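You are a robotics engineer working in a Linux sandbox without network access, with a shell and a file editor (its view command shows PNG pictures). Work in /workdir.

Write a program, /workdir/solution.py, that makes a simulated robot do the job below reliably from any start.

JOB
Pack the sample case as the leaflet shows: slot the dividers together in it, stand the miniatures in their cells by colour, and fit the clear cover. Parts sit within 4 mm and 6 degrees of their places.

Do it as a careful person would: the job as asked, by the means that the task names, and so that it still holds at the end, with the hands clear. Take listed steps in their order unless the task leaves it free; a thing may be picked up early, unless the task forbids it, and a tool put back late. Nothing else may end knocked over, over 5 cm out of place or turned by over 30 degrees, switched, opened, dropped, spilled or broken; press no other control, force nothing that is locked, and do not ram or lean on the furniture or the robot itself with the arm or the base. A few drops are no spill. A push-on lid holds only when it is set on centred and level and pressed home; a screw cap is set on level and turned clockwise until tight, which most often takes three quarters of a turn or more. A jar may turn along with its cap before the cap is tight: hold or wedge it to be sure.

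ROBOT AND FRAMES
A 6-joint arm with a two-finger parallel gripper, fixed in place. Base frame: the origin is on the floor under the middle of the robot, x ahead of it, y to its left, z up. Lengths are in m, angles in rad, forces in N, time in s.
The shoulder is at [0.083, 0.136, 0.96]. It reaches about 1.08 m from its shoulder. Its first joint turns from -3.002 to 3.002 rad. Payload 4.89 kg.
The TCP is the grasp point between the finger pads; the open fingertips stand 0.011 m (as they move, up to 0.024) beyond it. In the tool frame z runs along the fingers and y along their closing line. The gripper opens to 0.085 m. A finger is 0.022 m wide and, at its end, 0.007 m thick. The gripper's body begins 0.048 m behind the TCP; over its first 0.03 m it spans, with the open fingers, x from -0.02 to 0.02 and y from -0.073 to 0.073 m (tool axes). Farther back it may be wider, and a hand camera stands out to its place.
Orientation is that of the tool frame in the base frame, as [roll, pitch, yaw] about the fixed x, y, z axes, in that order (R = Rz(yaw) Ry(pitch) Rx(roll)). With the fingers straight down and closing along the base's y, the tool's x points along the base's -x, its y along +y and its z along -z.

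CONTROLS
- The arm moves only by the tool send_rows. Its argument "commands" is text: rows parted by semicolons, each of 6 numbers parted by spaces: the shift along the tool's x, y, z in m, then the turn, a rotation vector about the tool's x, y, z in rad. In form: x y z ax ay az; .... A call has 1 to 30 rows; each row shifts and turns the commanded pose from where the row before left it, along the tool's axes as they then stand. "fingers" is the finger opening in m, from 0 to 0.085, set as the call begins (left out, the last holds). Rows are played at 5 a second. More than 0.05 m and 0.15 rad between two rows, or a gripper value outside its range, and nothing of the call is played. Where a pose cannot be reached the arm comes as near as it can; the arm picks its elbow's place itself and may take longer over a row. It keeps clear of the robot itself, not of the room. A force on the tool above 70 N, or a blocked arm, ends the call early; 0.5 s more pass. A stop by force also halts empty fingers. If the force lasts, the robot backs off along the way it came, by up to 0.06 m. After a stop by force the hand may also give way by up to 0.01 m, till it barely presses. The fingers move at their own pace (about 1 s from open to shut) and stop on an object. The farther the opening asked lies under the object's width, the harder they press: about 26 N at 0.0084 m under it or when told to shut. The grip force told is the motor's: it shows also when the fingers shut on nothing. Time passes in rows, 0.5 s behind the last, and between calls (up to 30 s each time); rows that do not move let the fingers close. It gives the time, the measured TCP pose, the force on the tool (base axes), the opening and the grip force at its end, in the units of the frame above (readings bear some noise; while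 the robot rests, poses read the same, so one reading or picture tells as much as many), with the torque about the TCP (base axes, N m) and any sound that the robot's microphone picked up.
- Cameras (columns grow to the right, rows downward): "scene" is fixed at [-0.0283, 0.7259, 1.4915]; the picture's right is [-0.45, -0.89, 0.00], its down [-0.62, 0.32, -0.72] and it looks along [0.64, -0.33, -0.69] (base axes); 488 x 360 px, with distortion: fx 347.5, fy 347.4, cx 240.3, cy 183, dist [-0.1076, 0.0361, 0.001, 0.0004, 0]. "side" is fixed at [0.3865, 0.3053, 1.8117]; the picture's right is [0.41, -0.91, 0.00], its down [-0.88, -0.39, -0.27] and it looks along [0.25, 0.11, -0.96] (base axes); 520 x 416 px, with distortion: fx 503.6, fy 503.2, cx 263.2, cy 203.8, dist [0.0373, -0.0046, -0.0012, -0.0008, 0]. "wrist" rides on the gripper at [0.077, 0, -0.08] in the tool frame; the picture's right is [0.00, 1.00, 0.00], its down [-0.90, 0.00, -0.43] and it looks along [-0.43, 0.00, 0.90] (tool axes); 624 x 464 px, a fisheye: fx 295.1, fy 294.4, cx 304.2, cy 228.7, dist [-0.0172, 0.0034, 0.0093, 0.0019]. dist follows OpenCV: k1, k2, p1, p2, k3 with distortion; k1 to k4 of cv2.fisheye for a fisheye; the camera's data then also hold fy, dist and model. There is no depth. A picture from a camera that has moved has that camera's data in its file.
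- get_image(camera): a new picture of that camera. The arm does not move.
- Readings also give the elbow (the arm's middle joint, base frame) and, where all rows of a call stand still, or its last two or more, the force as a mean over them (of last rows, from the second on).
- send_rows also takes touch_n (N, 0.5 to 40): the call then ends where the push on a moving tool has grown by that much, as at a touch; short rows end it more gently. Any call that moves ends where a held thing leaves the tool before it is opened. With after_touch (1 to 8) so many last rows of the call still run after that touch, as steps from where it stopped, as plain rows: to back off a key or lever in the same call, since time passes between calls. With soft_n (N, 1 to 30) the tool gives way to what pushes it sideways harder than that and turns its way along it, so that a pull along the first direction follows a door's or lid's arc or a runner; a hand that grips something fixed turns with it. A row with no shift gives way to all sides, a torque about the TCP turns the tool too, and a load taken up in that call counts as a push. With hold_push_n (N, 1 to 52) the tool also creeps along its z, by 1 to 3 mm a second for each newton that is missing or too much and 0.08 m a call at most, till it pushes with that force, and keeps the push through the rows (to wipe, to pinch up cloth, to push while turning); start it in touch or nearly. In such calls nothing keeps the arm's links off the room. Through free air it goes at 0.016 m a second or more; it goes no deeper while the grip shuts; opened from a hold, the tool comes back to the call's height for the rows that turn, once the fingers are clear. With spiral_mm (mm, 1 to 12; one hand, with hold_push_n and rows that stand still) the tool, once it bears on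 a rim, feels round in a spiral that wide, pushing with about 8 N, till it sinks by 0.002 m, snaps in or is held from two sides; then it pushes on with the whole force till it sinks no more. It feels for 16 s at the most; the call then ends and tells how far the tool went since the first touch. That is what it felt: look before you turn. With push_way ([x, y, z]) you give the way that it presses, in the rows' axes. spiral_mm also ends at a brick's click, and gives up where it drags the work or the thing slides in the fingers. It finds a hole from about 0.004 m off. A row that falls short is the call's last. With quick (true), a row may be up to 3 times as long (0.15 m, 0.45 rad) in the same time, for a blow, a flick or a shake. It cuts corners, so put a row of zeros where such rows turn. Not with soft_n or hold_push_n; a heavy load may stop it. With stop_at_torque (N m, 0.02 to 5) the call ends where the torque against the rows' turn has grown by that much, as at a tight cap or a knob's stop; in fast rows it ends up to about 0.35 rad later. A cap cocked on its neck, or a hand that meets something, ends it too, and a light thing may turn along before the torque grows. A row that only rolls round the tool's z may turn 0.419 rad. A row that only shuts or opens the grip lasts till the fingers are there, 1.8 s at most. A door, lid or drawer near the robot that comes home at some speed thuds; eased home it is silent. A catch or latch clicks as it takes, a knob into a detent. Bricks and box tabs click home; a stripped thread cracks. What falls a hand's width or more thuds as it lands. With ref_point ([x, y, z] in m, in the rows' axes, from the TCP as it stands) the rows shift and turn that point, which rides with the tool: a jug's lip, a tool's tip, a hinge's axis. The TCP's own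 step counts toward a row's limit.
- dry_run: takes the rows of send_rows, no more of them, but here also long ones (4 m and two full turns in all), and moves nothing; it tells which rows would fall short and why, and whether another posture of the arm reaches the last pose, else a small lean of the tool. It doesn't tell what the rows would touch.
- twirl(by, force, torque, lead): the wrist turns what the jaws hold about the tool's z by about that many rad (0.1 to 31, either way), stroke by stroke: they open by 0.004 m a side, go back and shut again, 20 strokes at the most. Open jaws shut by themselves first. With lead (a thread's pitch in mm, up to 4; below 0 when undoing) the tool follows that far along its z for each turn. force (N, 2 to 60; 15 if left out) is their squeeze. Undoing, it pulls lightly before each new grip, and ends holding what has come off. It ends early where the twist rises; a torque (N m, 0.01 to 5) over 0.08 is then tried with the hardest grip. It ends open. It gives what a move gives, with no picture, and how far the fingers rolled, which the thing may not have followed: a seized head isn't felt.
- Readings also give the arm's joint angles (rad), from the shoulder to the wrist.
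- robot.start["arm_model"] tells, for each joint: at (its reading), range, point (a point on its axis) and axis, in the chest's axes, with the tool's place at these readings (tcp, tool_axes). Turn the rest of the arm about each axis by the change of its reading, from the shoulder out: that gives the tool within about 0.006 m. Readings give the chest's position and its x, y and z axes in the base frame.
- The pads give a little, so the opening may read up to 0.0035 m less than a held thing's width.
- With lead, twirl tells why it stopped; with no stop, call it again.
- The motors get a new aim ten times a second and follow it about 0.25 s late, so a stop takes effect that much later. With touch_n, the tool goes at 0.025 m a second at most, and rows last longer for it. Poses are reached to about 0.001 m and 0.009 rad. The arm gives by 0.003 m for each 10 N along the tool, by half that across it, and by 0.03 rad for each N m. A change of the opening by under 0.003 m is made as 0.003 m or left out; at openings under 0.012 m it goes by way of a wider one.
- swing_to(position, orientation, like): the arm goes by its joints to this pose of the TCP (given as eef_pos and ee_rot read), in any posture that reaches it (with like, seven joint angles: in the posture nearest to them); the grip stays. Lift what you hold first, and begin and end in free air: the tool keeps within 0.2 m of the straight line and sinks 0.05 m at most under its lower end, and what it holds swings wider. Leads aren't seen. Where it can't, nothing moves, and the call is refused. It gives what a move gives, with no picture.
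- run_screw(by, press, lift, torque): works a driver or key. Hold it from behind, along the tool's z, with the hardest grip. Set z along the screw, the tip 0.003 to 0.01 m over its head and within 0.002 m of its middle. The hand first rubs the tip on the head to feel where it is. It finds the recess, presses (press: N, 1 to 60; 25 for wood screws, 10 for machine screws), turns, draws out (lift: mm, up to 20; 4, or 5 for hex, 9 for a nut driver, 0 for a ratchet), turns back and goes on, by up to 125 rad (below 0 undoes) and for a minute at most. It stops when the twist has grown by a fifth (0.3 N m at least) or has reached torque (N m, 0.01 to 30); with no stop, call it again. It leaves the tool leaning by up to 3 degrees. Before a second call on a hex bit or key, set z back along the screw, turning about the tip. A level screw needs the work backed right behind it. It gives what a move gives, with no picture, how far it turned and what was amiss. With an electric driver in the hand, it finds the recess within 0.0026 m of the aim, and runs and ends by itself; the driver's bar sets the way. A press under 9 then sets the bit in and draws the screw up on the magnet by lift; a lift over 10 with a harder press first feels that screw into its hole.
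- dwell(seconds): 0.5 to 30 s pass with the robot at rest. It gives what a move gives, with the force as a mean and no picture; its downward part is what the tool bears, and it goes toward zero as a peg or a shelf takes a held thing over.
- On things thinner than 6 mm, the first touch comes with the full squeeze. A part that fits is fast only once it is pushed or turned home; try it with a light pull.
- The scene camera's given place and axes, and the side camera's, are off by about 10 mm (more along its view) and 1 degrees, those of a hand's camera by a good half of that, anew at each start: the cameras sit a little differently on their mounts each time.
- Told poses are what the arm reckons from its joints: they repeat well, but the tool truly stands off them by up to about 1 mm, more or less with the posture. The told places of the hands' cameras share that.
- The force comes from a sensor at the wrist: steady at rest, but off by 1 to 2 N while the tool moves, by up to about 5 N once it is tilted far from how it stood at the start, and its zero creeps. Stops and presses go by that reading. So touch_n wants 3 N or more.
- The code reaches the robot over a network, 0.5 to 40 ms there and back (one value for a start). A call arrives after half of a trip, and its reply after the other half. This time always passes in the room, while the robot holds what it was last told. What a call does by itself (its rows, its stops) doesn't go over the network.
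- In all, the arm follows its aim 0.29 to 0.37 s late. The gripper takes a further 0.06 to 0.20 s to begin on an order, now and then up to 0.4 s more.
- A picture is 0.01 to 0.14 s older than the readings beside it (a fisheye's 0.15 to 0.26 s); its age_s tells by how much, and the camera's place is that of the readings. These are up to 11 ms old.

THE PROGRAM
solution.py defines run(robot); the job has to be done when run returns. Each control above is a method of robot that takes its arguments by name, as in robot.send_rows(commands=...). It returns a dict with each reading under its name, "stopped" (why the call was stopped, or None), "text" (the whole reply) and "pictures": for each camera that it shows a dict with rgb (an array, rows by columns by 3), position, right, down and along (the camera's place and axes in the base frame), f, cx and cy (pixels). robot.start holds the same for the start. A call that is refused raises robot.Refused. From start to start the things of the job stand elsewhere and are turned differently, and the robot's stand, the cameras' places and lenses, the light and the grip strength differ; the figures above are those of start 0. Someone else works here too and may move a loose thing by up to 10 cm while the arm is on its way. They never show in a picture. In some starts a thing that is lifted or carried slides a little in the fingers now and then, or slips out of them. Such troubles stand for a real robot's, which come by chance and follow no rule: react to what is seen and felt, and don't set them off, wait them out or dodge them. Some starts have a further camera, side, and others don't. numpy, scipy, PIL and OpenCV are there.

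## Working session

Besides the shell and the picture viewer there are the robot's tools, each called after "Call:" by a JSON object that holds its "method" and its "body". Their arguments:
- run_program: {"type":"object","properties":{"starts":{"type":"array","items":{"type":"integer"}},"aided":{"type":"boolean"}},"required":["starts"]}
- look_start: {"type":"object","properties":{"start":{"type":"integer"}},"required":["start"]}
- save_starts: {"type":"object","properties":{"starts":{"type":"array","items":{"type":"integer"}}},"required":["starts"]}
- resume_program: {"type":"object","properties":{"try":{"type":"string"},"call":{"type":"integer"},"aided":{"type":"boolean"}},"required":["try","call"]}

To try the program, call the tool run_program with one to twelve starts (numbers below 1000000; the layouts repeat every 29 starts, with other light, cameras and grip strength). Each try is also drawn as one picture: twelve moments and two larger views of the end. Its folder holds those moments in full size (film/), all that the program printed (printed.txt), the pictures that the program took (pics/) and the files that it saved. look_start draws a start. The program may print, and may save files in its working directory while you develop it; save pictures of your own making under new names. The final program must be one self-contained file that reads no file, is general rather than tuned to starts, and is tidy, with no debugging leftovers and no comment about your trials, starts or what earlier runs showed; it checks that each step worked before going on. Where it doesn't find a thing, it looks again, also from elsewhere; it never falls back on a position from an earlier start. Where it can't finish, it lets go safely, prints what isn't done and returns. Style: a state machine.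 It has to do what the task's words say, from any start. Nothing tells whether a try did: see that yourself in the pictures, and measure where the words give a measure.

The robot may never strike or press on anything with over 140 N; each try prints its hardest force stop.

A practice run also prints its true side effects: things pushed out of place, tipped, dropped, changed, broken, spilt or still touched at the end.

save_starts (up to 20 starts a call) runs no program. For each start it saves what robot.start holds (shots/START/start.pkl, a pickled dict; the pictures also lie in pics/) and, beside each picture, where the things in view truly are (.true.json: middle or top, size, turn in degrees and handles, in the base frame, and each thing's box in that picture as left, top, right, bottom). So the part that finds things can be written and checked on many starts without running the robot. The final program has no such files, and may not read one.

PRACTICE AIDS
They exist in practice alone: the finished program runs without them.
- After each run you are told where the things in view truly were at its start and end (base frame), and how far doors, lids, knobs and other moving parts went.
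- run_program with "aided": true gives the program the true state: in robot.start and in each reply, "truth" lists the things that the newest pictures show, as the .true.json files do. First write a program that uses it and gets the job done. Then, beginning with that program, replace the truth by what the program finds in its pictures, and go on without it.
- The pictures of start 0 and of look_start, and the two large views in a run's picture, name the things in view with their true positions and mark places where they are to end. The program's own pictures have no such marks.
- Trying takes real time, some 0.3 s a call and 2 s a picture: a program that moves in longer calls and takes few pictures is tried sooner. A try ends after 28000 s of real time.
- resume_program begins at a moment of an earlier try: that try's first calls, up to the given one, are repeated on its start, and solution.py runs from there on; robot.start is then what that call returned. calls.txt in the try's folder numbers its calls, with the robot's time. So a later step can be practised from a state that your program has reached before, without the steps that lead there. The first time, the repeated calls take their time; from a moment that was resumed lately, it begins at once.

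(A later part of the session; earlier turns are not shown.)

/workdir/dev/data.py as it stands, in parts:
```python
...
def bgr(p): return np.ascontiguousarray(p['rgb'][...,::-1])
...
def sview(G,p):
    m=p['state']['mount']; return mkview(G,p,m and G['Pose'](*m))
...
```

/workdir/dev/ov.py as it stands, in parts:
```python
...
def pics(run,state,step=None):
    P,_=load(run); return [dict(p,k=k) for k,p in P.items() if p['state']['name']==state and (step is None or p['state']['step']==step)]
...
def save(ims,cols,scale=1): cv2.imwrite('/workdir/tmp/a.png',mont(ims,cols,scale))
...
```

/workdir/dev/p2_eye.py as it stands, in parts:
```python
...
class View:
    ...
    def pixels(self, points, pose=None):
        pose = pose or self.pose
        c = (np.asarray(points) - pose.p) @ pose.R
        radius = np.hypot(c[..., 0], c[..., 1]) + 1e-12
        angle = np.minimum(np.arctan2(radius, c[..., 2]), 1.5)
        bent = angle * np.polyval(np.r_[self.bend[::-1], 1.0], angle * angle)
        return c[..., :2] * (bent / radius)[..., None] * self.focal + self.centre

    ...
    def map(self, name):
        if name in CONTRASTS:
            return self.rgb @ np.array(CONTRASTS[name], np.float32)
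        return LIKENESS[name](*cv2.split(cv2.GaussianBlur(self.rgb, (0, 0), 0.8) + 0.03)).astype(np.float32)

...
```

```bash
cd /workdir/dev; cat p5_job.py
```

```text
# ---------------------------------------------------------------- the job

# The leaflet's steps in their order: what goes in, and where in the case.
STEPS = ([("long", Pose([0, row * CELL, FLOOR])) for row in (-0.5, 0.5)]
         + [("short", Pose.level([column * CELL, 0, FLOOR], math.pi / 2)) for column in (0, -1, 1)]
         + [(colour, Pose([(column - 1.5) * CELL, row * CELL, FLOOR]))
            for column, colour in enumerate(COLOURS) for row in (-1, 0, 1)]
         + [("cover", Pose([0, 0, LEDGE]))])
NAMES = {"long": "long divider", "short": "short divider", "cover": "cover",
         **{colour: colour + " miniature" for colour in COLOURS}}

CASE_INSIDE = np.array([173, 128.5]) * MM
ON_ITS_SIDE = Pose([49 * MM, 0, 15 * MM], turn([0, -87.4 * DEG, 0]))
TABLE_HEIGHT = 0.74
WORK_RADIUS = 0.6
CARRY_HEIGHT = 0.125
HOVER = 0.055


class GiveUp(Exception):
    pass


class Packer:
    """The state machine: each state is a method that returns the next state."""

    def __init__(self, robot):
        self.robot, self.arm = robot, Arm(robot)
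        scene = robot.start["pictures"]["scene"]
        eye, along = np.array(scene["position"]), np.array(scene["along"])
        self.middle = eye + along * (TABLE_HEIGHT - eye[2]) / along[2]
        self.mount = self.case = self.rack = None
        self.overview, self.first_overview = [], []
        self.loose, self.done = [], set()
        self.first_places, self.empty_grips = [], []
        self.step = self.part = self.grasp = self.hold = self.seat = None
        self.squared = False
        self.tries = collections.Counter()

    def work(self):
        state = self.survey
        try:
            while state:
                state = state()
        except (GiveUp, self.robot.Refused) as trouble:
            print("Cannot finish:", trouble)
        self.withdraw()
        missing = [NAMES[kind] for kind in self.to_do()]
        print("Not in place: " + ", ".join(missing) if missing else "The case is packed and covered.")

    # ------------------------------------------------------------ what is known

    @property
    def table(self):
        return self.middle[2]

    @property
    def place(self):
        return self.case.pose @ STEPS[self.step][1]

    def to_do(self):
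        return [kind for step, (kind, _) in enumerate(STEPS) if step not in self.done]

    def packed(self):
        return [Part(STEPS[step][0], self.case.pose @ STEPS[step][1]) for step in self.done]

    def things(self):
        return [part for part in [self.case, self.rack] + self.packed() + self.loose if part]

    def roofs(self):
        return Roofs([part for part in self.things() if part is not self.part], self.table)

    def in_case(self, point, margin=0.0):
        return bool((np.abs(self.case.pose.inverse()(point)[:2]) < CASE_INSIDE / 2 + margin).all())

    def attempt(self, what, most):
        """Counts the goes at something within the present step; returns how many came before."""
        self.tries[self.step, what] += 1
        if self.tries[self.step, what] > most:
            raise GiveUp("too many tries to " + what)
        return self.tries[self.step, what] - 1

    def holding(self):
        return self.arm.width > 1.5 * MM and -5 * MM < self.arm.width - self.grasp.thickness < 4 * MM

    def resting_places(self):
        """Free places to set the present part down: in the rack, or on the table between where things stood."""
        if self.part.kind in DIVIDERS:
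            racked = [part for part in self.loose if part.kind in DIVIDERS and part is not self.part]
            return sorted((self.rack.pose @ slot for slot in SLOTS),
                          key=lambda slot: sum(part.apart(slot.p) < 0.02 for part in racked))[:max(1, 5 - len(racked))]
        spots = np.array([(a + b) / 2 for a, b in itertools.combinations_with_replacement(self.first_places, 2)])
        radii = np.linalg.norm((spots - SHOULDER)[:, :2], axis=1)
        merit = np.minimum(self.roofs().room(spots), 0.15) - 0.2 * np.abs(radii - 0.63)
        merit[radii > span(self.first_places[0] - SHOULDER) + 0.03] -= 1
        places = []
        for _ in range(3):
            spot = spots[merit.argmax()]
            merit[np.linalg.norm(spots - spot, axis=1) < 0.05] -= 0.04
            places.append(Pose.level(spot, bearing(spot - SHOULDER)))
        return places + [place @ ON_ITS_SIDE for place in places if self.part.kind in COLOURS]

    # ------------------------------------------------------------ moving

    def hanging(self, hand):
        """How far the lowest point of the hand, or of what it holds, lies under the TCP."""
        solids = Part(self.part.kind, hand @ self.hold).solids() if self.hold else []
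        return max([0.03] + [hand.p[2] - solid[:, 2].min() for solid in solids])

    def travel(self, goal, rest=2, **options):
        """Up, across and down, well above the things and keeping to the near side of the table."""
        tops = [solid[:, 2].max() + 0.018 for part in self.things() for solid in part.solids()]
        between, angle = blend(self.arm.aim, goal)
        clear = max(tops + [self.table + CARRY_HEIGHT]) + max(self.hanging(between(k / 4)) for k in range(5))
        if span(goal.p - self.arm.aim.p) < 0.015 and angle < 0.3:
            clear = max(goal.p[2], self.arm.aim.p[2])
        ends = [pose.at_height(max(pose.p[2], clear)) for pose in (self.arm.aim, goal)]
        radii = [span(pose.p - SHOULDER) for pose in ends]
        far = ends[int(radii[1] > radii[0])]
        corner = far.shifted(-heading(bearing(far.p - SHOULDER)) * max(0.0, abs(radii[1] - radii[0]) - 0.1))
        return self.arm.move(ends[0], corner, ends[1], goal, rest=rest, **options)

    def ease_down(self, hand, newtons=5.0):
        """Lowers the hand until it bears on something; returns how far above the given pose that is."""
        if not self.arm.feel(hand.raised(3 * MM), newtons):
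            self.arm.feel(hand.raised(-(2.3 + newtons / 3) * MM), newtons, step=1.5 * MM)
        return self.arm.pose.p[2] - hand.p[2]

    def settle(self, seat, shifts, slack):
        """Lets the held part down at each of some shifts (mm) from a seat; returns the pose in which it went down."""
        for along, aside in shifts:
            pose = seat @ Pose([along * MM, aside * MM, 0])
            hand = pose @ self.hold.inverse()
            self.arm.move(hand.at_height(self.arm.aim.p[2]))
            if not self.holding():
                break
            if self.ease_down(hand, 6.0) < slack and self.holding():
                return pose
            self.arm.move(self.arm.aim.raised(2.5 * MM))
        return None

    def put_down(self, places):
        """Lowers the held part onto the first of the places that suits the hand; returns its pose if it got there."""
        roofs, racked = self.roofs(), self.part.kind in DIVIDERS
        seat, _ = min((best_seat(self.part.kind, place, self.hold, self.grasp.opening, roofs) for place in places),
                      key=lambda option: option[1])
        if not self.travel(seat.raised(0.045) @ self.hold.inverse()):
            return None
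        return self.settle(seat, *(([(0, aside) for aside in (0, 1, -1, 2, -2)], 0.012) if racked else ([(0, 0)], 0.025)))

    def let_go(self):
        self.arm.fingers(self.grasp.opening)
        self.hold = None
        self.arm.move(self.arm.aim.raised(HOVER), step=0.028, rest=2)

    def press(self, top, facing, newtons):
        """Presses on a point with shut fingers; returns by how much it stands too high."""
        hand = min((pinch(top, facing + flip, 0.0, 0.0) for flip in (0, math.pi)),
                   key=lambda pose: abs(posture(pose)[2]))
        self.arm.move(hand.at_height(self.arm.aim.p[2] + 0.02), hand.raised(0.03), fingers=0.0)
        high = self.ease_down(hand, newtons)
        self.arm.move(hand.raised(HOVER))
        return high

    def withdraw(self):
        if self.hold and self.holding():
            self.put_down(self.resting_places())
            self.let_go()
        outward = bearing(self.middle - SHOULDER)
        self.travel(Pose(SHOULDER + 0.45 * heading(outward) + 0.12 * UP, hand_axes(outward)))

    # ------------------------------------------------------------ looking

    def look(self):
        picture = self.robot.get_image(camera="wrist")["pictures"]["wrist"]
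        return View(picture, self.arm.pose, self.arm.width, self.mount)

    def look_from(self, point, back, height, facing, lean):
        """A view from `back` short of a point and `height` over the table."""
        eye, axes = Pose(point - back * heading(facing)).at_height(self.table + height).p, hand_axes(facing, lean * DEG)
        self.travel(Pose(eye - axes @ CAMERA_ON_HAND, axes), fingers=0.085)
        return self.look()

    def look_around(self, point, number):
        """Three views of a place from different sides, and other ones for each number."""
        facing = bearing(point - SHOULDER) + (0, 25, -25)[number % 3] * DEG
        return [self.look_from(point, 0.085, 0.29 + 0.02 * (number % 2), facing + side * 80 * DEG, 0)
                for side in (-1, 0, 1)]

    def renew(self, kinds, parts):
        self.loose = [part for part in self.loose if part.kind not in kinds] + [part for part in parts if part]

    def notice_miniatures(self, views, centre, radius):
        """Brings the list of standing miniatures up to date for what the views show around a place."""
        def loose(part):
            return (all(part.apart(other.pose.p) > 0.02 for other in self.packed() if other.kind in COLOURS)
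                    and all(part.apart(other.pose.p) > 0.07 for other in self.loose if other.kind == "cover")
                    and sum(part.apart(point) < 0.015 for point in self.empty_grips) < 2)

        def unseen(part):
            return (all(part.apart(other.pose.p) > 0.03 for other in seen)
                    and (part.apart(centre) > radius - 0.01 or shown(views, part.pose(CAP)).min() < 1))

        seen = []
        for inside in (False, True):
            level = Pose(centre).at_height(self.table + inside * FLOOR).p
            seen += [part for part in find_miniatures(views, level, radius)
                     if self.in_case(part.pose.p, 0.01) == inside and loose(part)]
        self.renew(COLOURS, seen + [part for part in self.loose if part.kind in COLOURS and (part.astray or unseen(part))])

    def notice_fallen(self, views, centre, radius):
        """Brings the list of miniatures that lie or lean up to date for what the views show around a place."""
        self.loose = [part for part in self.loose if not (part.astray and span(part.pose(CAP_MIDDLE) - centre) < radius)]
        finds = []
        for cap in find_caps(views, Pose(centre).at_height(self.table).p, radius):
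            rivals = [part for part in self.loose if part.kind in COLOURS and part.apart(cap) < 0.025
                      and self.in_case(part.pose.p, 0.03)]
            roofs, near = Roofs([part for part in self.things() if part not in rivals], self.table), steepest(views, cap, 4)
            if roofs.over(cap) > 5 * MM and is_new(self.first_overview, cap):
                part, score = find_fallen_miniature(near, cap, roofs)
                if score > max([0.38] + [rate(near, rival, roofs) + 0.15 for rival in rivals]):
                    finds.append((score, part, rivals))
        for _, part, rivals in sorted(finds, key=lambda find: -find[0]):
            self.loose = [other for other in self.loose if other not in rivals]
            foot = Pose(part.pose(CAP_MIDDLE)).at_height(self.table + FLOOR * self.in_case(part.pose.p))
            if all(np.linalg.norm(other.middle - part.middle) > 0.028 for other in self.loose):
                self.loose.append(Part(part.kind, foot) if np.linalg.norm(foot.p - part.pose.p) < 0.017 else part)

    def notice_case(self, views, carried=()):
        """Brings the case's pose up to date by its outline and what is in it; False if the views don't show it."""
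        inside = [STEPS[step] for step in self.done]
        caps = [spot(CAP_FACE) for kind, spot in inside if kind in COLOURS]
        edges = [spot(box(DIVIDERS[kind] / MM - 8, 3, (43.99, 44))) for kind, spot in inside if kind in DIVIDERS]
        full = len(caps) == 12
        looks = [Look(caps, "yellow", 0.03)] if full else LOOKS["case"] + [Look(edges, "pale")] * bool(edges)
        around = list(carried) + [solid for part in self.loose if part.kind in COLOURS for solid in part.solids()]

        def fitted(pose, reaches):
            within = [(pose @ spot)(piece) for kind, spot in inside if kind in COLOURS for piece in (SHOULDERS, CAP)]
            return fit(views, pose, looks, (0.01, 0.01, 0, 0, 0, 0.05), reaches, around + within * (not full))

        def merit(found):
            moved = self.case.apart(found.pose.p) > 2 * MM
            return found.support * (found.spread[:2].max() < MM) - 0.03 * moved + 0.17 * full

        options = [fitted(self.case.pose, reaches) for reaches in ((4, 3, 2), (10, 6, 3, 2))]
        if max(map(merit, options)) < 0.7:
            for guess in guess_cases(views, self.case.pose.p, 0.15):
                guess = min(turned_alike("case", guess), key=lambda pose: abs(wrap(pose.yaw - self.case.pose.yaw)))
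                options.append(fitted(fitted(guess, (14, 8, 4)).pose, (4, 3, 2)))
        best = max(options, key=merit)
        if merit(best) < 0.55:
            return False
        self.case = Part("case", best.pose)
        return True

    # ------------------------------------------------------------ states: finding the things

    def survey(self):
        """Sweeps the camera over the table in a zigzag, each time along another one."""
        number = self.attempt("find everything", 9)
        outward, radius = bearing(self.middle - SHOULDER), span(self.middle - SHOULDER)
        self.overview = []
        for station in range(-3, 4):
            facing = outward + 0.2 * station + 0.05 * (number % 3)
            back, lean = (0.17, -12) if (station + number) % 2 else (0.03, -6)
            self.overview.append(self.look_from(SHOULDER + radius * heading(facing), back, 0.43, facing, lean))
        return self.take_stock if self.mount else self.calibrate

    def calibrate(self):
        """Looks at the case from five sides, which tells both its pose and the camera's seat on the hand."""
        freedom = (1, 1, 0.002, 0, 0, 1)
        for guess in guess_cases(self.overview, self.middle, WORK_RADIUS)[:2]:
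            outward = bearing(guess.p - SHOULDER)
            ahead = outward + wrap(guess.yaw - outward, math.pi / 2)
            views = [self.look_from(guess.p, back, height, ahead + swing * DEG, lean)
                     for swing, lean, back, height in ((90, 0, 0.04, 0.235), (0, 0, 0.04, 0.235), (0, 30, 0.16, 0.2),
                                                       (0, -20, -0.04, 0.255), (-90, 0, 0.04, 0.235))]
            found = fit(views, guess, LOOKS["case"], freedom, (24, 14, 8, 4, 2), mount=camera_on_hand())
< truncated lines 282-283 >
...     if found.support > 0.75:
                self.mount, self.middle[2] = found.mount, found.pose.p[2]
                self.case = Part("case", min(turned_alike("case", found.pose),
                                             key=lambda pose: pose.R[:, 0] @ heading(outward + math.pi / 2)))
                return self.take_stock
        return self.survey

    def take_stock(self):
        """Finds the case, the cover and the miniatures in the survey's views."""
        self.first_overview = self.first_overview or self.overview
        if not self.notice_case(steepest(self.overview, self.case.pose.p, 3)):
            return self.survey
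        self.renew(("cover",) + COLOURS, [find_cover(self.overview, self.middle, WORK_RADIUS)])
        self.notice_miniatures(self.overview, self.middle, WORK_RADIUS)
        if self.step is None:
            self.first_places = [part.pose.p for part in self.things()]
        else:
            self.notice_fallen(self.overview, self.middle, WORK_RADIUS)
        if self.to_do()[0] in DIVIDERS:
            return self.read_rack if self.rack else self.seek_rack
        return self.inspect

    def seek_rack(self):
        """Looks closely at what may be the rack."""
        for guess in guess_racks(self.overview, self.middle, WORK_RADIUS, self.case.pose):
            self.rack = find_rack([self.look_from(guess.p, 0.03, 0.25, bearing(guess.p - SHOULDER), -8)], guess)
            if self.rack:
                return self.read_rack
        return self.survey

    def read_rack(self):
        """Looks along the rack's slots for the dividers that stand in them."""
        slots = [self.rack.pose @ slot for slot in SLOTS]
        slot = slots[(2, 1, 3, 0, 4)[self.attempt("read the rack", 8) % 5]]
        grasp, _ = best_grasp(Part("short", slot), [self.case.pose.raised(FLOOR)], Roofs([], self.table))
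        self.travel(grasp.hand.raised(0.1), fingers=0.085)
        views = [self.look()]
        found = [find_divider(views, slot) for slot in slots]
        if all(found):
            self.rack.pose = self.rack.pose.nudged(np.median([a.to(b.pose) for a, b in zip(slots, found)], axis=0))
        self.renew(DIVIDERS, found)
        return self.choose

    def inspect(self):
        """Looks into the case from above and notes which cells are rightly filled."""
        views = self.look_around(self.case.pose.p, self.attempt("inspect the case", 10))
        if not self.notice_case(views):
            return self.survey
        for part in find_miniatures(views, self.case.pose.raised(FLOOR).p, 0.1):
            for step, (kind, spot) in enumerate(STEPS):
                gap = part.apart(self.case.pose(spot.p))
                if kind == part.kind and gap < 3.2 * MM:
                    self.done.add(step)
                elif kind in COLOURS and gap < 0.02:
                    self.done.discard(step)
        self.notice_miniatures(views, self.case.pose.p, 0.14)
        self.notice_fallen(views, self.case.pose.p, 0.14)
        return self.choose

    # ------------------------------------------------------------ states: fetching a part

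    def choose(self):
        """Takes up the leaflet's next step with the nearest part that suits it, but first sees to what has fallen."""
        self.step = min(set(range(len(STEPS))) - self.done, default=None)
        if self.step is None:
            return None
        fallen = [part for part in self.loose if part.astray]
        suitable = fallen or [part for part in self.loose if part.kind == STEPS[self.step][0]]
        if not suitable:
            return self.survey
        self.part = min(suitable, key=lambda part: part.apart(self.place.p))
        return self.size_up if fallen else self.approach

    def approach(self):
        """Hovers over the part and looks whether it and its neighbours are still where they were seen."""
        number, misses = self.attempt("reach the " + NAMES[self.part.kind], 14), self.tries[self.step, "grip"]
        kind, expected = self.part.kind, self.part.pose
        grasp, _ = best_grasp(self.part, [self.place], self.roofs(), misses)
        self.travel(grasp.hand.raised(HOVER + 0.012 * (number % 3)), fingers=grasp.opening)
        views = [self.look()]
        if kind not in COLOURS:
            self.loose.remove(self.part)
            self.renew([], [find_cover(views, expected.p, 0.12) if kind == "cover" else find_divider(views, expected)])
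        self.notice_miniatures(views, expected.p, 0.14)
        there = [part for part in self.loose if part.kind == kind and part.apart(expected.p) < 0.01]
        if not there:
            return self.choose
        self.part = there[0]
        self.grasp, _ = best_grasp(self.part, [self.place], self.roofs(), misses)
        return self.take

    def size_up(self):
        """Looks at a fallen part from three sides and plans to pick it up, or else a neighbour that is in the way."""
        middle = self.part.middle
        views = self.look_around(middle, self.attempt("pick up what has fallen", 16))
        if self.in_case(middle, 0.05):
            self.notice_case(views)
        self.notice_miniatures(views, middle, 0.15)
        self.notice_fallen(views, middle, 0.15)
        near = sorted((part for part in self.loose if part.kind in COLOURS and part.apart(middle) < 0.14),
                      key=lambda part: (not part.astray, part.apart(middle)))
        if not near or not near[0].astray:
            return self.choose
        plans = []
        for self.part in near:
            plans.append((*best_grasp(self.part, self.resting_places(), self.roofs(), self.tries[self.step, "grip"]),
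                          self.part))
            if plans[-1][1] < 2 * MM:
                break
        self.grasp, lack, self.part = min(plans, key=lambda plan: plan[1])
        if lack > 0.015:
            raise GiveUp("a fallen part is out of reach")
        self.part.astray = True
        return self.take

    def take(self):
        """Comes down around the part, shuts the fingers and lifts it clear."""
        hand = self.grasp.hand
        self.travel(hand.raised(0.04), rest=0, fingers=self.grasp.opening)
        down = not self.arm.feel(hand) or self.arm.pose.p[2] < hand.p[2] + 3 * MM
        if down:
            self.arm.fingers(0.0)
        if not (down and self.holding()):
            if self.arm.width < 1.5 * MM:
                self.empty_grips.append(self.part.pose.p)
            self.let_go()
            self.attempt("grip", 10)
            return self.choose
        self.loose.remove(self.part)
        slip = (self.arm.pose.inverse() @ hand @ self.grasp.hold).p - self.grasp.hold.p
        self.hold, self.squared = self.grasp.hold.shifted(slip * [1, 0, 1]), False
        self.arm.move(self.arm.aim.raised(0.02), step=0.01)
        return self.set_aside if self.part.astray else self.carry

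    def carry(self):
        """Brings the part over its place and looks at the case and at how the part sits in the fingers."""
        self.attempt("bring the " + NAMES[self.part.kind] + " to the case", 30)
        kind, expected = self.part.kind, self.place
        self.seat, lack = best_seat(kind, expected, self.hold, self.grasp.opening, self.roofs())
        if lack > 0.02:
            return self.set_aside
        height = LIP + (0.018 if self.squared else 0.045) if kind in DIVIDERS else CARRY_HEIGHT
        over = self.seat.at_height(self.table + height) @ self.hold.inverse()
        if kind in DIVIDERS:
            over = over.shifted(6 * MM * heading(bearing(-over.R[:, 0])))
        arrived = self.holding() and self.travel(over)
        if not self.holding():
            return self.recover
        if not arrived:
            return self.carry
        view, carried = self.look(), Part(kind, self.arm.pose @ self.hold)
        if not self.notice_case([view], carried.hiders()):
            return self.seek_case
        if kind in DIVIDERS and self.squared:
            between_pads = self.grasp.hold.shifted((self.hold.p - self.grasp.hold.p) * [1, 0, 1])
            self.hold = self.arm.pose.inverse() @ find_held_divider(view, Part(kind, self.arm.pose @ between_pads))
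        if kind == "cover":
            found = fit([view], carried.pose, LOOKS[kind], (0.005, 0.002, 0.005, 0.02, 0.05, 0.02), (12, 8, 4, 2, 2))
            self.hold = self.arm.pose.inverse() @ found.pose
        if span(self.place.p - expected.p) > 0.01 or carried.apart(self.arm.pose(self.hold.p)) > 4 * MM:
            return self.carry
        self.seat = self.place @ expected.inverse() @ self.seat
        if kind in DIVIDERS and not self.squared:
            return self.square_up
        if self.attempt("put the " + NAMES[kind] + " in", 15) % 5 == 4:
            return self.set_aside
        return self.slot_in if kind in DIVIDERS else self.fit_cover if kind == "cover" else self.stand_in

    def seek_case(self):
        """Looks for the case from higher up, with the part still in the fingers."""
        self.arm.move(self.arm.aim.raised(0.1).shifted(0.04 * heading(bearing(-self.arm.aim.R[:, 0]))), rest=2)
        found = self.notice_case([self.look()], Part(self.part.kind, self.arm.pose @ self.hold).hiders())
        return self.carry if found and self.attempt("find the case", 12) % 3 < 2 else self.set_aside

    def set_aside(self):
        """Sets the part down on a free place, to be gripped afresh."""
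        places = self.resting_places()
        first = self.tries[self.step, "find a free place"] % len(places)
        seat = self.holding() and self.put_down(places[first:] + places[:first])
        if not self.holding():
            return self.recover
        if not seat:
            self.attempt("find a free place", 8)
            return self.set_aside
        self.let_go()
        self.loose.append(Part(self.part.kind, seat, seat.R[2, 2] < 0.9))
        if not self.part.astray:
            return self.survey
        return self.inspect if self.in_case(self.part.middle, 0.03) else self.choose

    def recover(self):
        """After the part has left the fingers, everything is looked for anew."""
        self.hold = None
        return self.survey

    # ------------------------------------------------------------ states: putting it in

    def square_up(self):
        """Sets the divider's lower edge on the case's rim, which levels it and tells how low it hangs."""
        own = self.case.pose.inverse() @ self.seat
        wall = np.array([0, 66.6] if self.part.kind == "long" else [88.7, 0]) * MM
        hand = min((self.case.pose @ Pose([*(side * wall), LIP], own.R) @ self.hold.inverse() for side in (-1, 1)),
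                   key=lambda pose: posture(pose)[0])
        above = hand.raised(0.025 if self.squared else 0.045)
        self.arm.move(self.arm.aim.at_height(above.p[2]), above, step=0.02)
        if not self.holding():
            return self.recover
        self.arm.feel(hand.raised(3 * MM))
        self.arm.feel(hand.raised(-0.02), 20.0, step=1.5 * MM)
        high = self.arm.pose.p[2] - hand.p[2]
        self.arm.move(self.arm.aim.raised(0.02))
        if abs(high) > 2 * MM:
            self.hold = self.hold @ Pose(-max(high, -10 * MM) * UP)
        self.squared = True
        return self.carry

    def slot_in(self):
        """Dips one end of the divider into the case, feels for the wall with it, levels it and lets it down."""
        half, grip = DIVIDERS[self.part.kind] / 2, self.hold.inverse()
        end = 1 if (self.attempt("slot the divider in", 15) + self.step) % 2 else -1

        def tipped(out, lead, trail):
            corner = Pose([end * (half + out * MM), 0, LIP - FLOOR + lead * MM],
                          turn([0, end * (trail - lead) * MM / (2 * half), 0]))
            return self.seat @ corner @ Pose([-end * half, 0, 0]) @ grip

        def push():
            return (self.arm.force - free) @ self.seat.R * [-end, 1, 1]

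        def sinks(*where):
            for _ in range(3):
                stuck = self.arm.feel(tipped(*where), 7.0, 2.5 * MM, rest=3)
                if stuck or push()[2] < 1.6 or abs(push()[1]) < 0.6:
                    return not stuck and push()[2] < 1.6
                self.seat = self.seat @ Pose([0, math.copysign(MM, push()[1]), 0])
            return False

        self.arm.move(tipped(-4.5, 8, 22), rest=3)
        free = self.arm.force
        if not sinks(-4.5, -4, 10):
            return self.square_up
        enough = 1.0 + max(0.0, push()[0])
        wall = next((out for out in range(-2, 6)
                     if self.arm.feel(tipped(out, -4, 10), step=2.5 * MM, rest=3) or push()[0] > enough), None)
        if wall is None or self.arm.feel(tipped(wall + 0.5, -4, -3), 7.0, 1.5 * MM) or not sinks(wall, -5, -5):
            return self.square_up
        shifts = ((-1, 0), (0, 0), (-2, 0), (1, 0), (-1, 1), (-1, -1))
        seat = self.settle(self.seat, [(end * (wall + along), aside) for along, aside in shifts], 0.012)
        if not seat:
            return self.square_up
        self.case.pose = self.case.pose.shifted(seat.p - self.place.p)
        self.let_go()
        return self.press_divider

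    def press_divider(self):
        """Presses across the divider's top edge, which also tells whether it is right down."""
        top = self.place([CELL / 2 if self.part.kind == "long" else 0, 0, DIVIDER_HEIGHT])
        return self.judge(self.press(top, self.place.yaw + math.pi / 2, 8.0))

    def judge(self, high):
        """The state that follows when a part was found to stand this much too high in its place."""
        if abs(high) < 2.5 * MM:
            self.done.add(self.step)
        elif high < 0:
            return self.survey
        else:
            self.loose.append(Part(self.part.kind, self.place.raised(high)))
        return self.choose

    def stand_in(self):
        """Lets the miniature down into its cell."""
        if not self.settle(self.seat, [(0, 0)], 0.02):
            return self.carry
        self.let_go()
        return self.check_miniature

    def check_miniature(self):
        """Looks whether the miniature stands in the middle of its cell."""
        views = [self.look()]
        self.notice_case(views, [self.place(SHOULDERS), self.place(CAP)])
        there = find_miniatures(views, self.place.p, 0.025)
        if there and there[0].kind == self.part.kind and there[0].apart(self.place.p) < 2.8 * MM:
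            self.done.add(self.step)
            return self.choose
        return self.inspect

    def fit_cover(self):
        """Lets the cover down over the case's lip."""
        if not self.settle(self.seat, [(0, 0), (2, 2), (-2, -2), (2, -2), (-2, 2)], 0.006):
            return self.carry
        self.let_go()
        return self.press_cover

    def press_cover(self):
        """Presses the cover home by its knob, which also tells whether it is right down."""
        return self.judge(self.press(self.place(KNOB_TOP * UP), self.place.yaw, 20.0))


def run(robot):
    Packer(robot).work()
```

```bash
cd /workdir/dev; cat data.py ov.py; ls /workdir/runs; sed -n 278,286p p5_job.py; df -h /workdir | tail -1
```

```text
import pickle,glob,numpy as np,cv2
from mont import mont
def rundir(r): return r if '/' in r else sorted(glob.glob('/workdir/runs/'+r))[-1]
def load(r):
    log=pickle.load(open(rundir(r)+'/log.pkl','rb')); out={}; name=None; last=log[0][2]; st=None
    for k,kw,rep in log:
        if k=='tag': name=kw['name']
        elif k=='state': st=kw
        elif k=='get_image': out[name]=dict(list(rep['pictures'].values())[0],width=last['gripper_width'],reading=last,state=st,truth=rep.get('truth'))
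        elif 'eef_pos' in rep: last=rep
    return out,log[0][2].get('truth')
SET=[2,6,10,15,18,19,24,7]
def bgr(p): return np.ascontiguousarray(p['rgb'][...,::-1])
def mkview(G,p,mount=None):
    r=p['reading']; return G['View'](p,G['Pose'](r['eef_pos'],G['Rotation'].from_euler('xyz',r['ee_rot']).as_matrix()),p['width'],mount)
np.set_printoptions(suppress=True,linewidth=200,precision=2)
def mount_of(G,s):
    m=pickle.load(open('/workdir/dev/mounts.pkl','rb'))[s]; return G['Pose'](m[0],m[1]),m[2]
def ortho(v,o,a,b,w,h,res,name=None,gain=150,grid=0.01):
    W,H=int(w/res),int(h/res); x,y=np.meshgrid((np.arange(W)-W/2+.5)*res,(np.arange(H)-H/2+.5)*res)
    px=v.pixels(np.array(o)+x[...,None]*a+y[...,None]*b)
    im=v.read(v.rgb,px) if name is None else np.dstack([v.read(v.map(name),px)]*3)
    im=np.clip(im*gain,0,255).astype(np.uint8)[...,::-1].copy()
    for k in range(-30,31):
        u=int(round(W/2+k*grid/res-.5)); t=int(round(H/2+k*grid/res-.5))
        for yy in (0,H//2,H-8): cv2.line(im,(u,yy),(u,yy+(6 if k else 14)),(0,255,255),1)
        for xx in (0,W//2,W-8): cv2.line(im,(xx,t),(xx+(6 if k else 14),t),(0,255,255),1)
    return im

def solution():
    G={}; exec(''.join(open('/workdir/dev/'+f).read() for f in ('p1_arm.py','p2_eye.py','p3_find.py','p3b_fallen.py','p4_plan.py','p5_job.py')),G); return G
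def sview(G,p):
    m=p['state']['mount']; return mkview(G,p,m and G['Pose'](*m))
def show(run,keys,cols=2,scale=1.0,crop=None):
    P,_=load(run); ims=[bgr(P[str(k)]) for k in keys]
    if crop: ims=[np.ascontiguousarray(i[crop[1]:crop[3],crop[0]:crop[2]]) for i in ims]
    cv2.imwrite('/workdir/tmp/a.png',mont(ims,cols,scale,list(keys)))
from data import *
G=solution(); Pose=G['Pose']
def overlay(p,parts,scale=1.5,crop=None,v=None):
    v=v or sview(G,p); im=cv2.resize(bgr(p),None,fx=scale,fy=scale,interpolation=cv2.INTER_CUBIC)
    for pose,pieces in parts:
        _,px,n=G['outline'](v,pose,pieces,spacing=5)
        for q in px: cv2.circle(im,(int((q[0]+.5)*scale),int((q[1]+.5)*scale)),1,(0,255,0),-1)
    if crop: im=np.ascontiguousarray(im[int(crop[1]*scale):int(crop[3]*scale),int(crop[0]*scale):int(crop[2]*scale)])
    return im
def pics(run,state,step=None):
    P,_=load(run); return [dict(p,k=k) for k,p in P.items() if p['state']['name']==state and (step is None or p['state']['step']==step)]
def truecase(p):
    o=[o for o in p['truth'] if o['name']=='sample case'][0]; return Pose.level([*o['centre'][:2],0.74],o['yaw']*np.pi/180)
def save(ims,cols,scale=1): cv2.imwrite('/workdir/tmp/a.png',mont(ims,cols,scale))
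def edges(p,v,pose,look,scale=2,reach=4,crop=None,gain=1.6):
    im=cv2.resize(np.clip((bgr(p)/255.)**0.7*255*1.0,0,255).astype(np.uint8),None,fx=scale,fy=scale,interpolation=cv2.INTER_CUBIC)
    _,px,n=G['outline'](v,pose,look.pieces,spacing=4)
    off,found=G['find_edges'](v,look.contrast,px,n,reach,look.least)
    for q,m,o,f in zip(px,n,off,found):
        c=(0,0,255) if not f else (0,255,0) if abs(o)<1 else (0,255,255); a=q+(o*m if f else 0)
        cv2.circle(im,(int((a[0]+.5)*scale),int((a[1]+.5)*scale)),1,c,-1)
    if crop is None:
        lo=np.maximum(px.min(0)-15,0).astype(int); hi=(px.max(0)+15).astype(int); crop=(*lo,*hi)
    return np.ascontiguousarray(im[int(crop[1]*scale):int(crop[3]*scale),int(crop[0]*scale):int(crop[2]*scale)])
011_start0
011_start1
011_start10
011_start11
011_start3
011_start4
011_start5
011_start7
011_start8
011_start9
012_start0
012_start11
012_start13
012_start14
012_start16
012_start17
012_start20
012_start21
012_start3
012_start5
012_start7
012_start8
013_start14
013_start23
013_start25
013_start26
014_start27
014_start28
014_start29
014_start30
014_start31
014_start32
014_start33
014_start34
014_start35
014_start36
014_start37
014_start38
015_start29
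016_start40
016_start41
016_start42
016_start43
016_start44
016_start45
016_start46
016_start47
016_start48
016_start49
016_start50
016_start51
017_start50
018_start50
019_start0
019_start1
019_start10
019_start11
019_start2
019_start3
019_start4
019_start5
019_start6
019_start7
019_start8
019_start9
            views = [self.look_from(guess.p, back, height, ahead + swing * DEG, lean)
                     for swing, lean, back, height in ((90, 0, 0.04, 0.235), (0, 0, 0.04, 0.235), (0, 30, 0.16, 0.2),
                                                       (0, -20, -0.04, 0.255), (-90, 0, 0.04, 0.235))]
            found = fit(views, guess, LOOKS["case"], freedom, (24, 14, 8, 4, 2), mount=camera_on_hand())
            found = fit(views + self.overview, found.pose, LOOKS["case"], freedom, (8, 4, 2, 2), mount=found.mount)
            if found.support > 0.75:
                self.mount, self.middle[2] = found.mount, found.pose.p[2]
                self.case = Part("case", min(turned_alike("case", found.pose),
                                             key=lambda pose: pose.R[:, 0] @ heading(outward + math.pi / 2)))
/dev/vda        252G  7.2G   74G   9% /
```

```bash
cd /workdir/dev; cat > t41.py <<'E'
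from ov import *
import sys
ims=[]
for s in map(int,sys.argv[1:]):
    ps=pics('019_start%d'%s,'gather'); o=ps[0]['state']['lost']; print(s,{k:v for k,v in o.items() if k!='box'})
    for p in ps:
        v=sview(G,p); c=v.pixels(np.array(o['centre'])); x0=int(np.clip(c[0]-150,0,624-300)); y0=int(np.clip(c[1]-125,0,464-250))
        ims.append(cv2.resize(bgr(p)[y0:y0+250,x0:x0+300],None,fx=1.5,fy=1.5,interpolation=cv2.INTER_CUBIC))
save(ims,3)
E
python3 t41.py 0 1 2 3
```

```text
0 {'name': 'short divider', 'centre': [0.775, 0.262, 0.755], 'size': [0.127, 0.003, 0.044], 'yaw': -10.0, 'tilt': 50, 'foot_top_z': [0.74, 0.77]}
1 {'name': 'short divider', 'centre': [0.733, 0.322, 0.745], 'size': [0.127, 0.003, 0.044], 'yaw': -31.0, 'tilt': 95, 'foot_top_z': [0.74, 0.75]}
2 {'name': 'long divider', 'centre': [0.796, 0.318, 0.779], 'size': [0.179, 0.003, 0.044], 'yaw': -46.0, 'tilt': 46, 'foot_top_z': [0.752, 0.805]}
3 {'name': 'short divider', 'centre': [0.78, 0.261, 0.75], 'size': [0.127, 0.003, 0.044], 'yaw': -23.0, 'tilt': 67, 'foot_top_z': [0.74, 0.76]}
```

View /workdir/tmp/a.png

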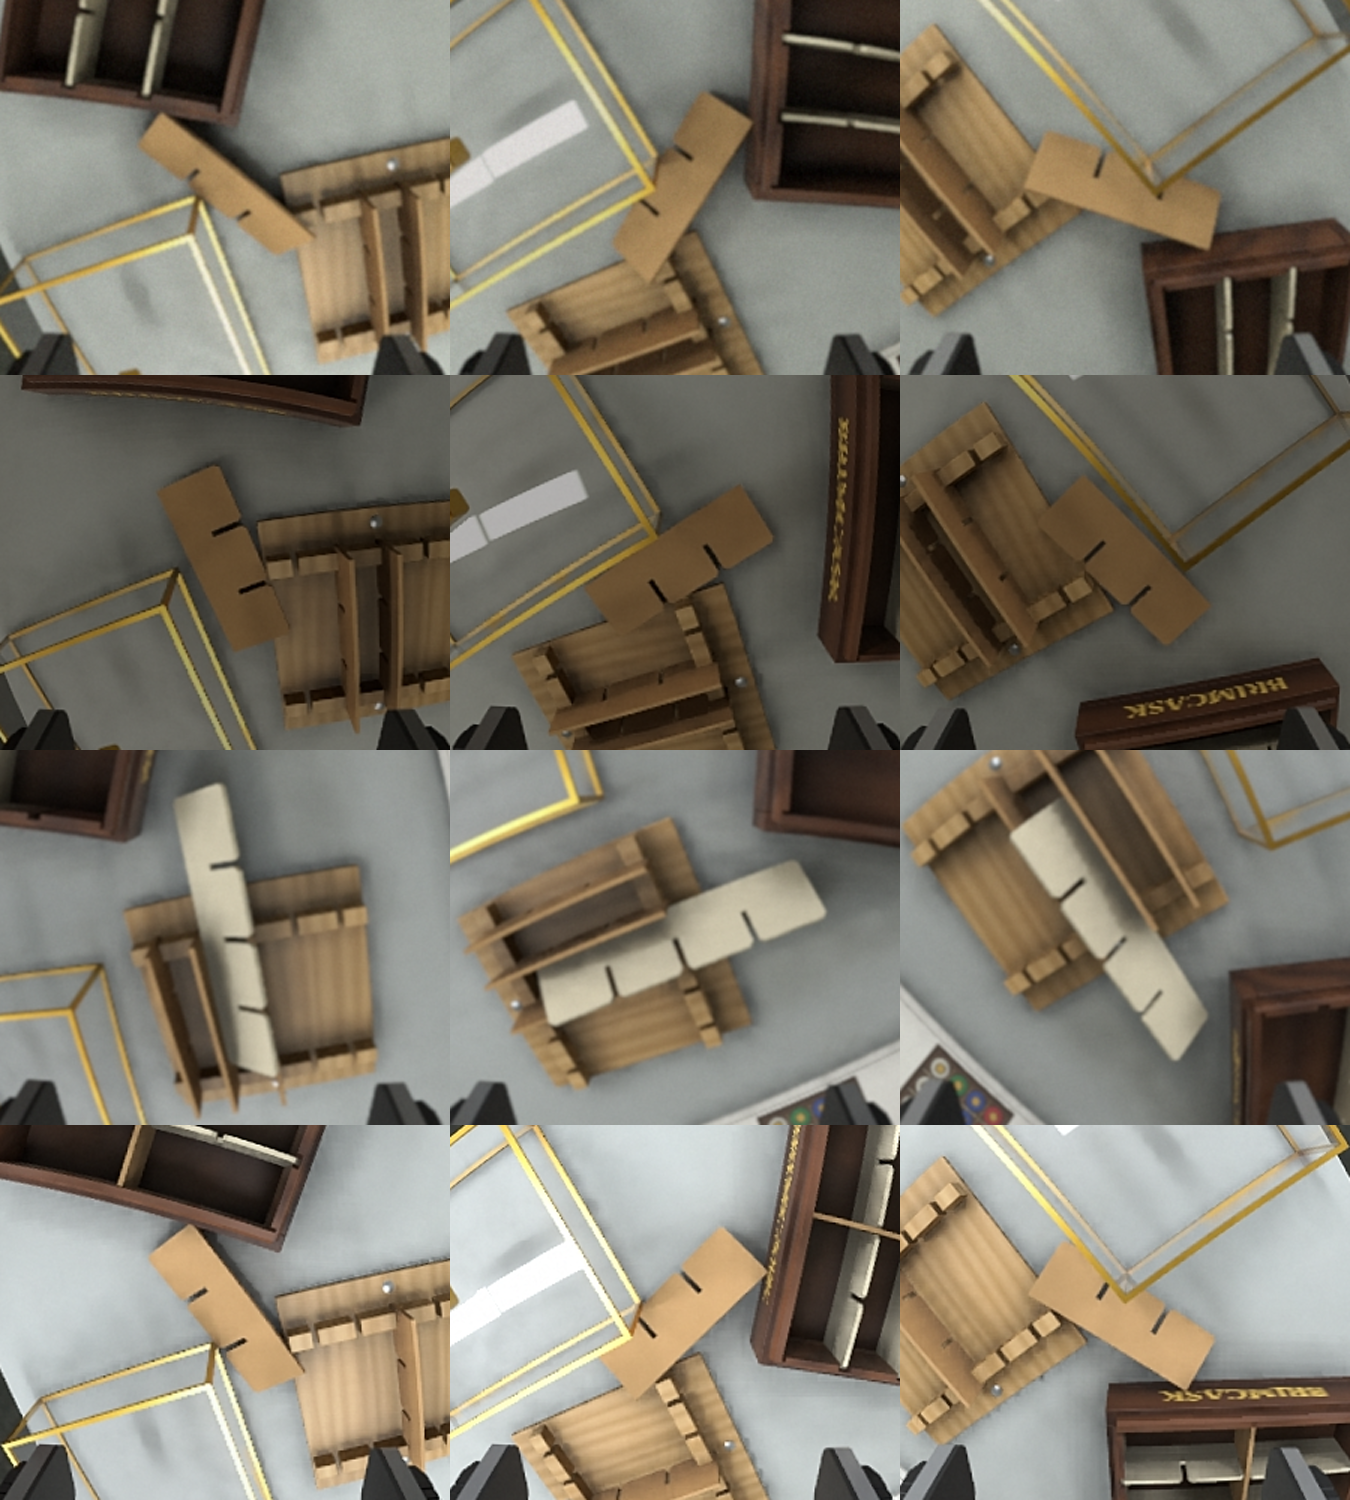

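```bash
cd /workdir/dev; python3 t41.py 4 5 6 8; cp /workdir/tmp/a.png /workdir/tmp/b.png; python3 t41.py 9 10 11
```

```text
4 {'name': 'long divider', 'centre': [0.779, 0.348, 0.746], 'size': [0.179, 0.003, 0.044], 'yaw': 37.0, 'tilt': 82, 'foot_top_z': [0.74, 0.752]}
5 {'name': 'long divider', 'centre': [0.629, 0.38, 0.745], 'size': [0.179, 0.003, 0.044], 'yaw': 23.0, 'tilt': 87, 'foot_top_z': [0.74, 0.75]}
6 {'name': 'short divider', 'centre': [0.735, 0.409, 0.795], 'size': [0.127, 0.003, 0.044], 'yaw': 6.0, 'tilt': 90, 'foot_top_z': [0.792, 0.798]}
8 {'name': 'short divider', 'centre': [0.727, 0.364, 0.8], 'size': [0.127, 0.003, 0.044], 'yaw': 20.0, 'tilt': 14, 'foot_top_z': [0.763, 0.837]}
9 {'name': 'short divider', 'centre': [0.764, 0.16, 0.761], 'size': [0.127, 0.003, 0.044], 'yaw': -38.0, 'tilt': 21, 'foot_top_z': [0.74, 0.782]}
10 {'name': 'long divider', 'centre': [0.746, 0.331, 0.784], 'size': [0.179, 0.003, 0.044], 'yaw': -42.0, 'tilt': 0, 'foot_top_z': [0.762, 0.806]}
11 {'name': 'short divider', 'centre': [0.719, 0.468, 0.799], 'size': [0.127, 0.003, 0.044], 'yaw': -51.0, 'tilt': 16, 'foot_top_z': [0.761, 0.838]}
```

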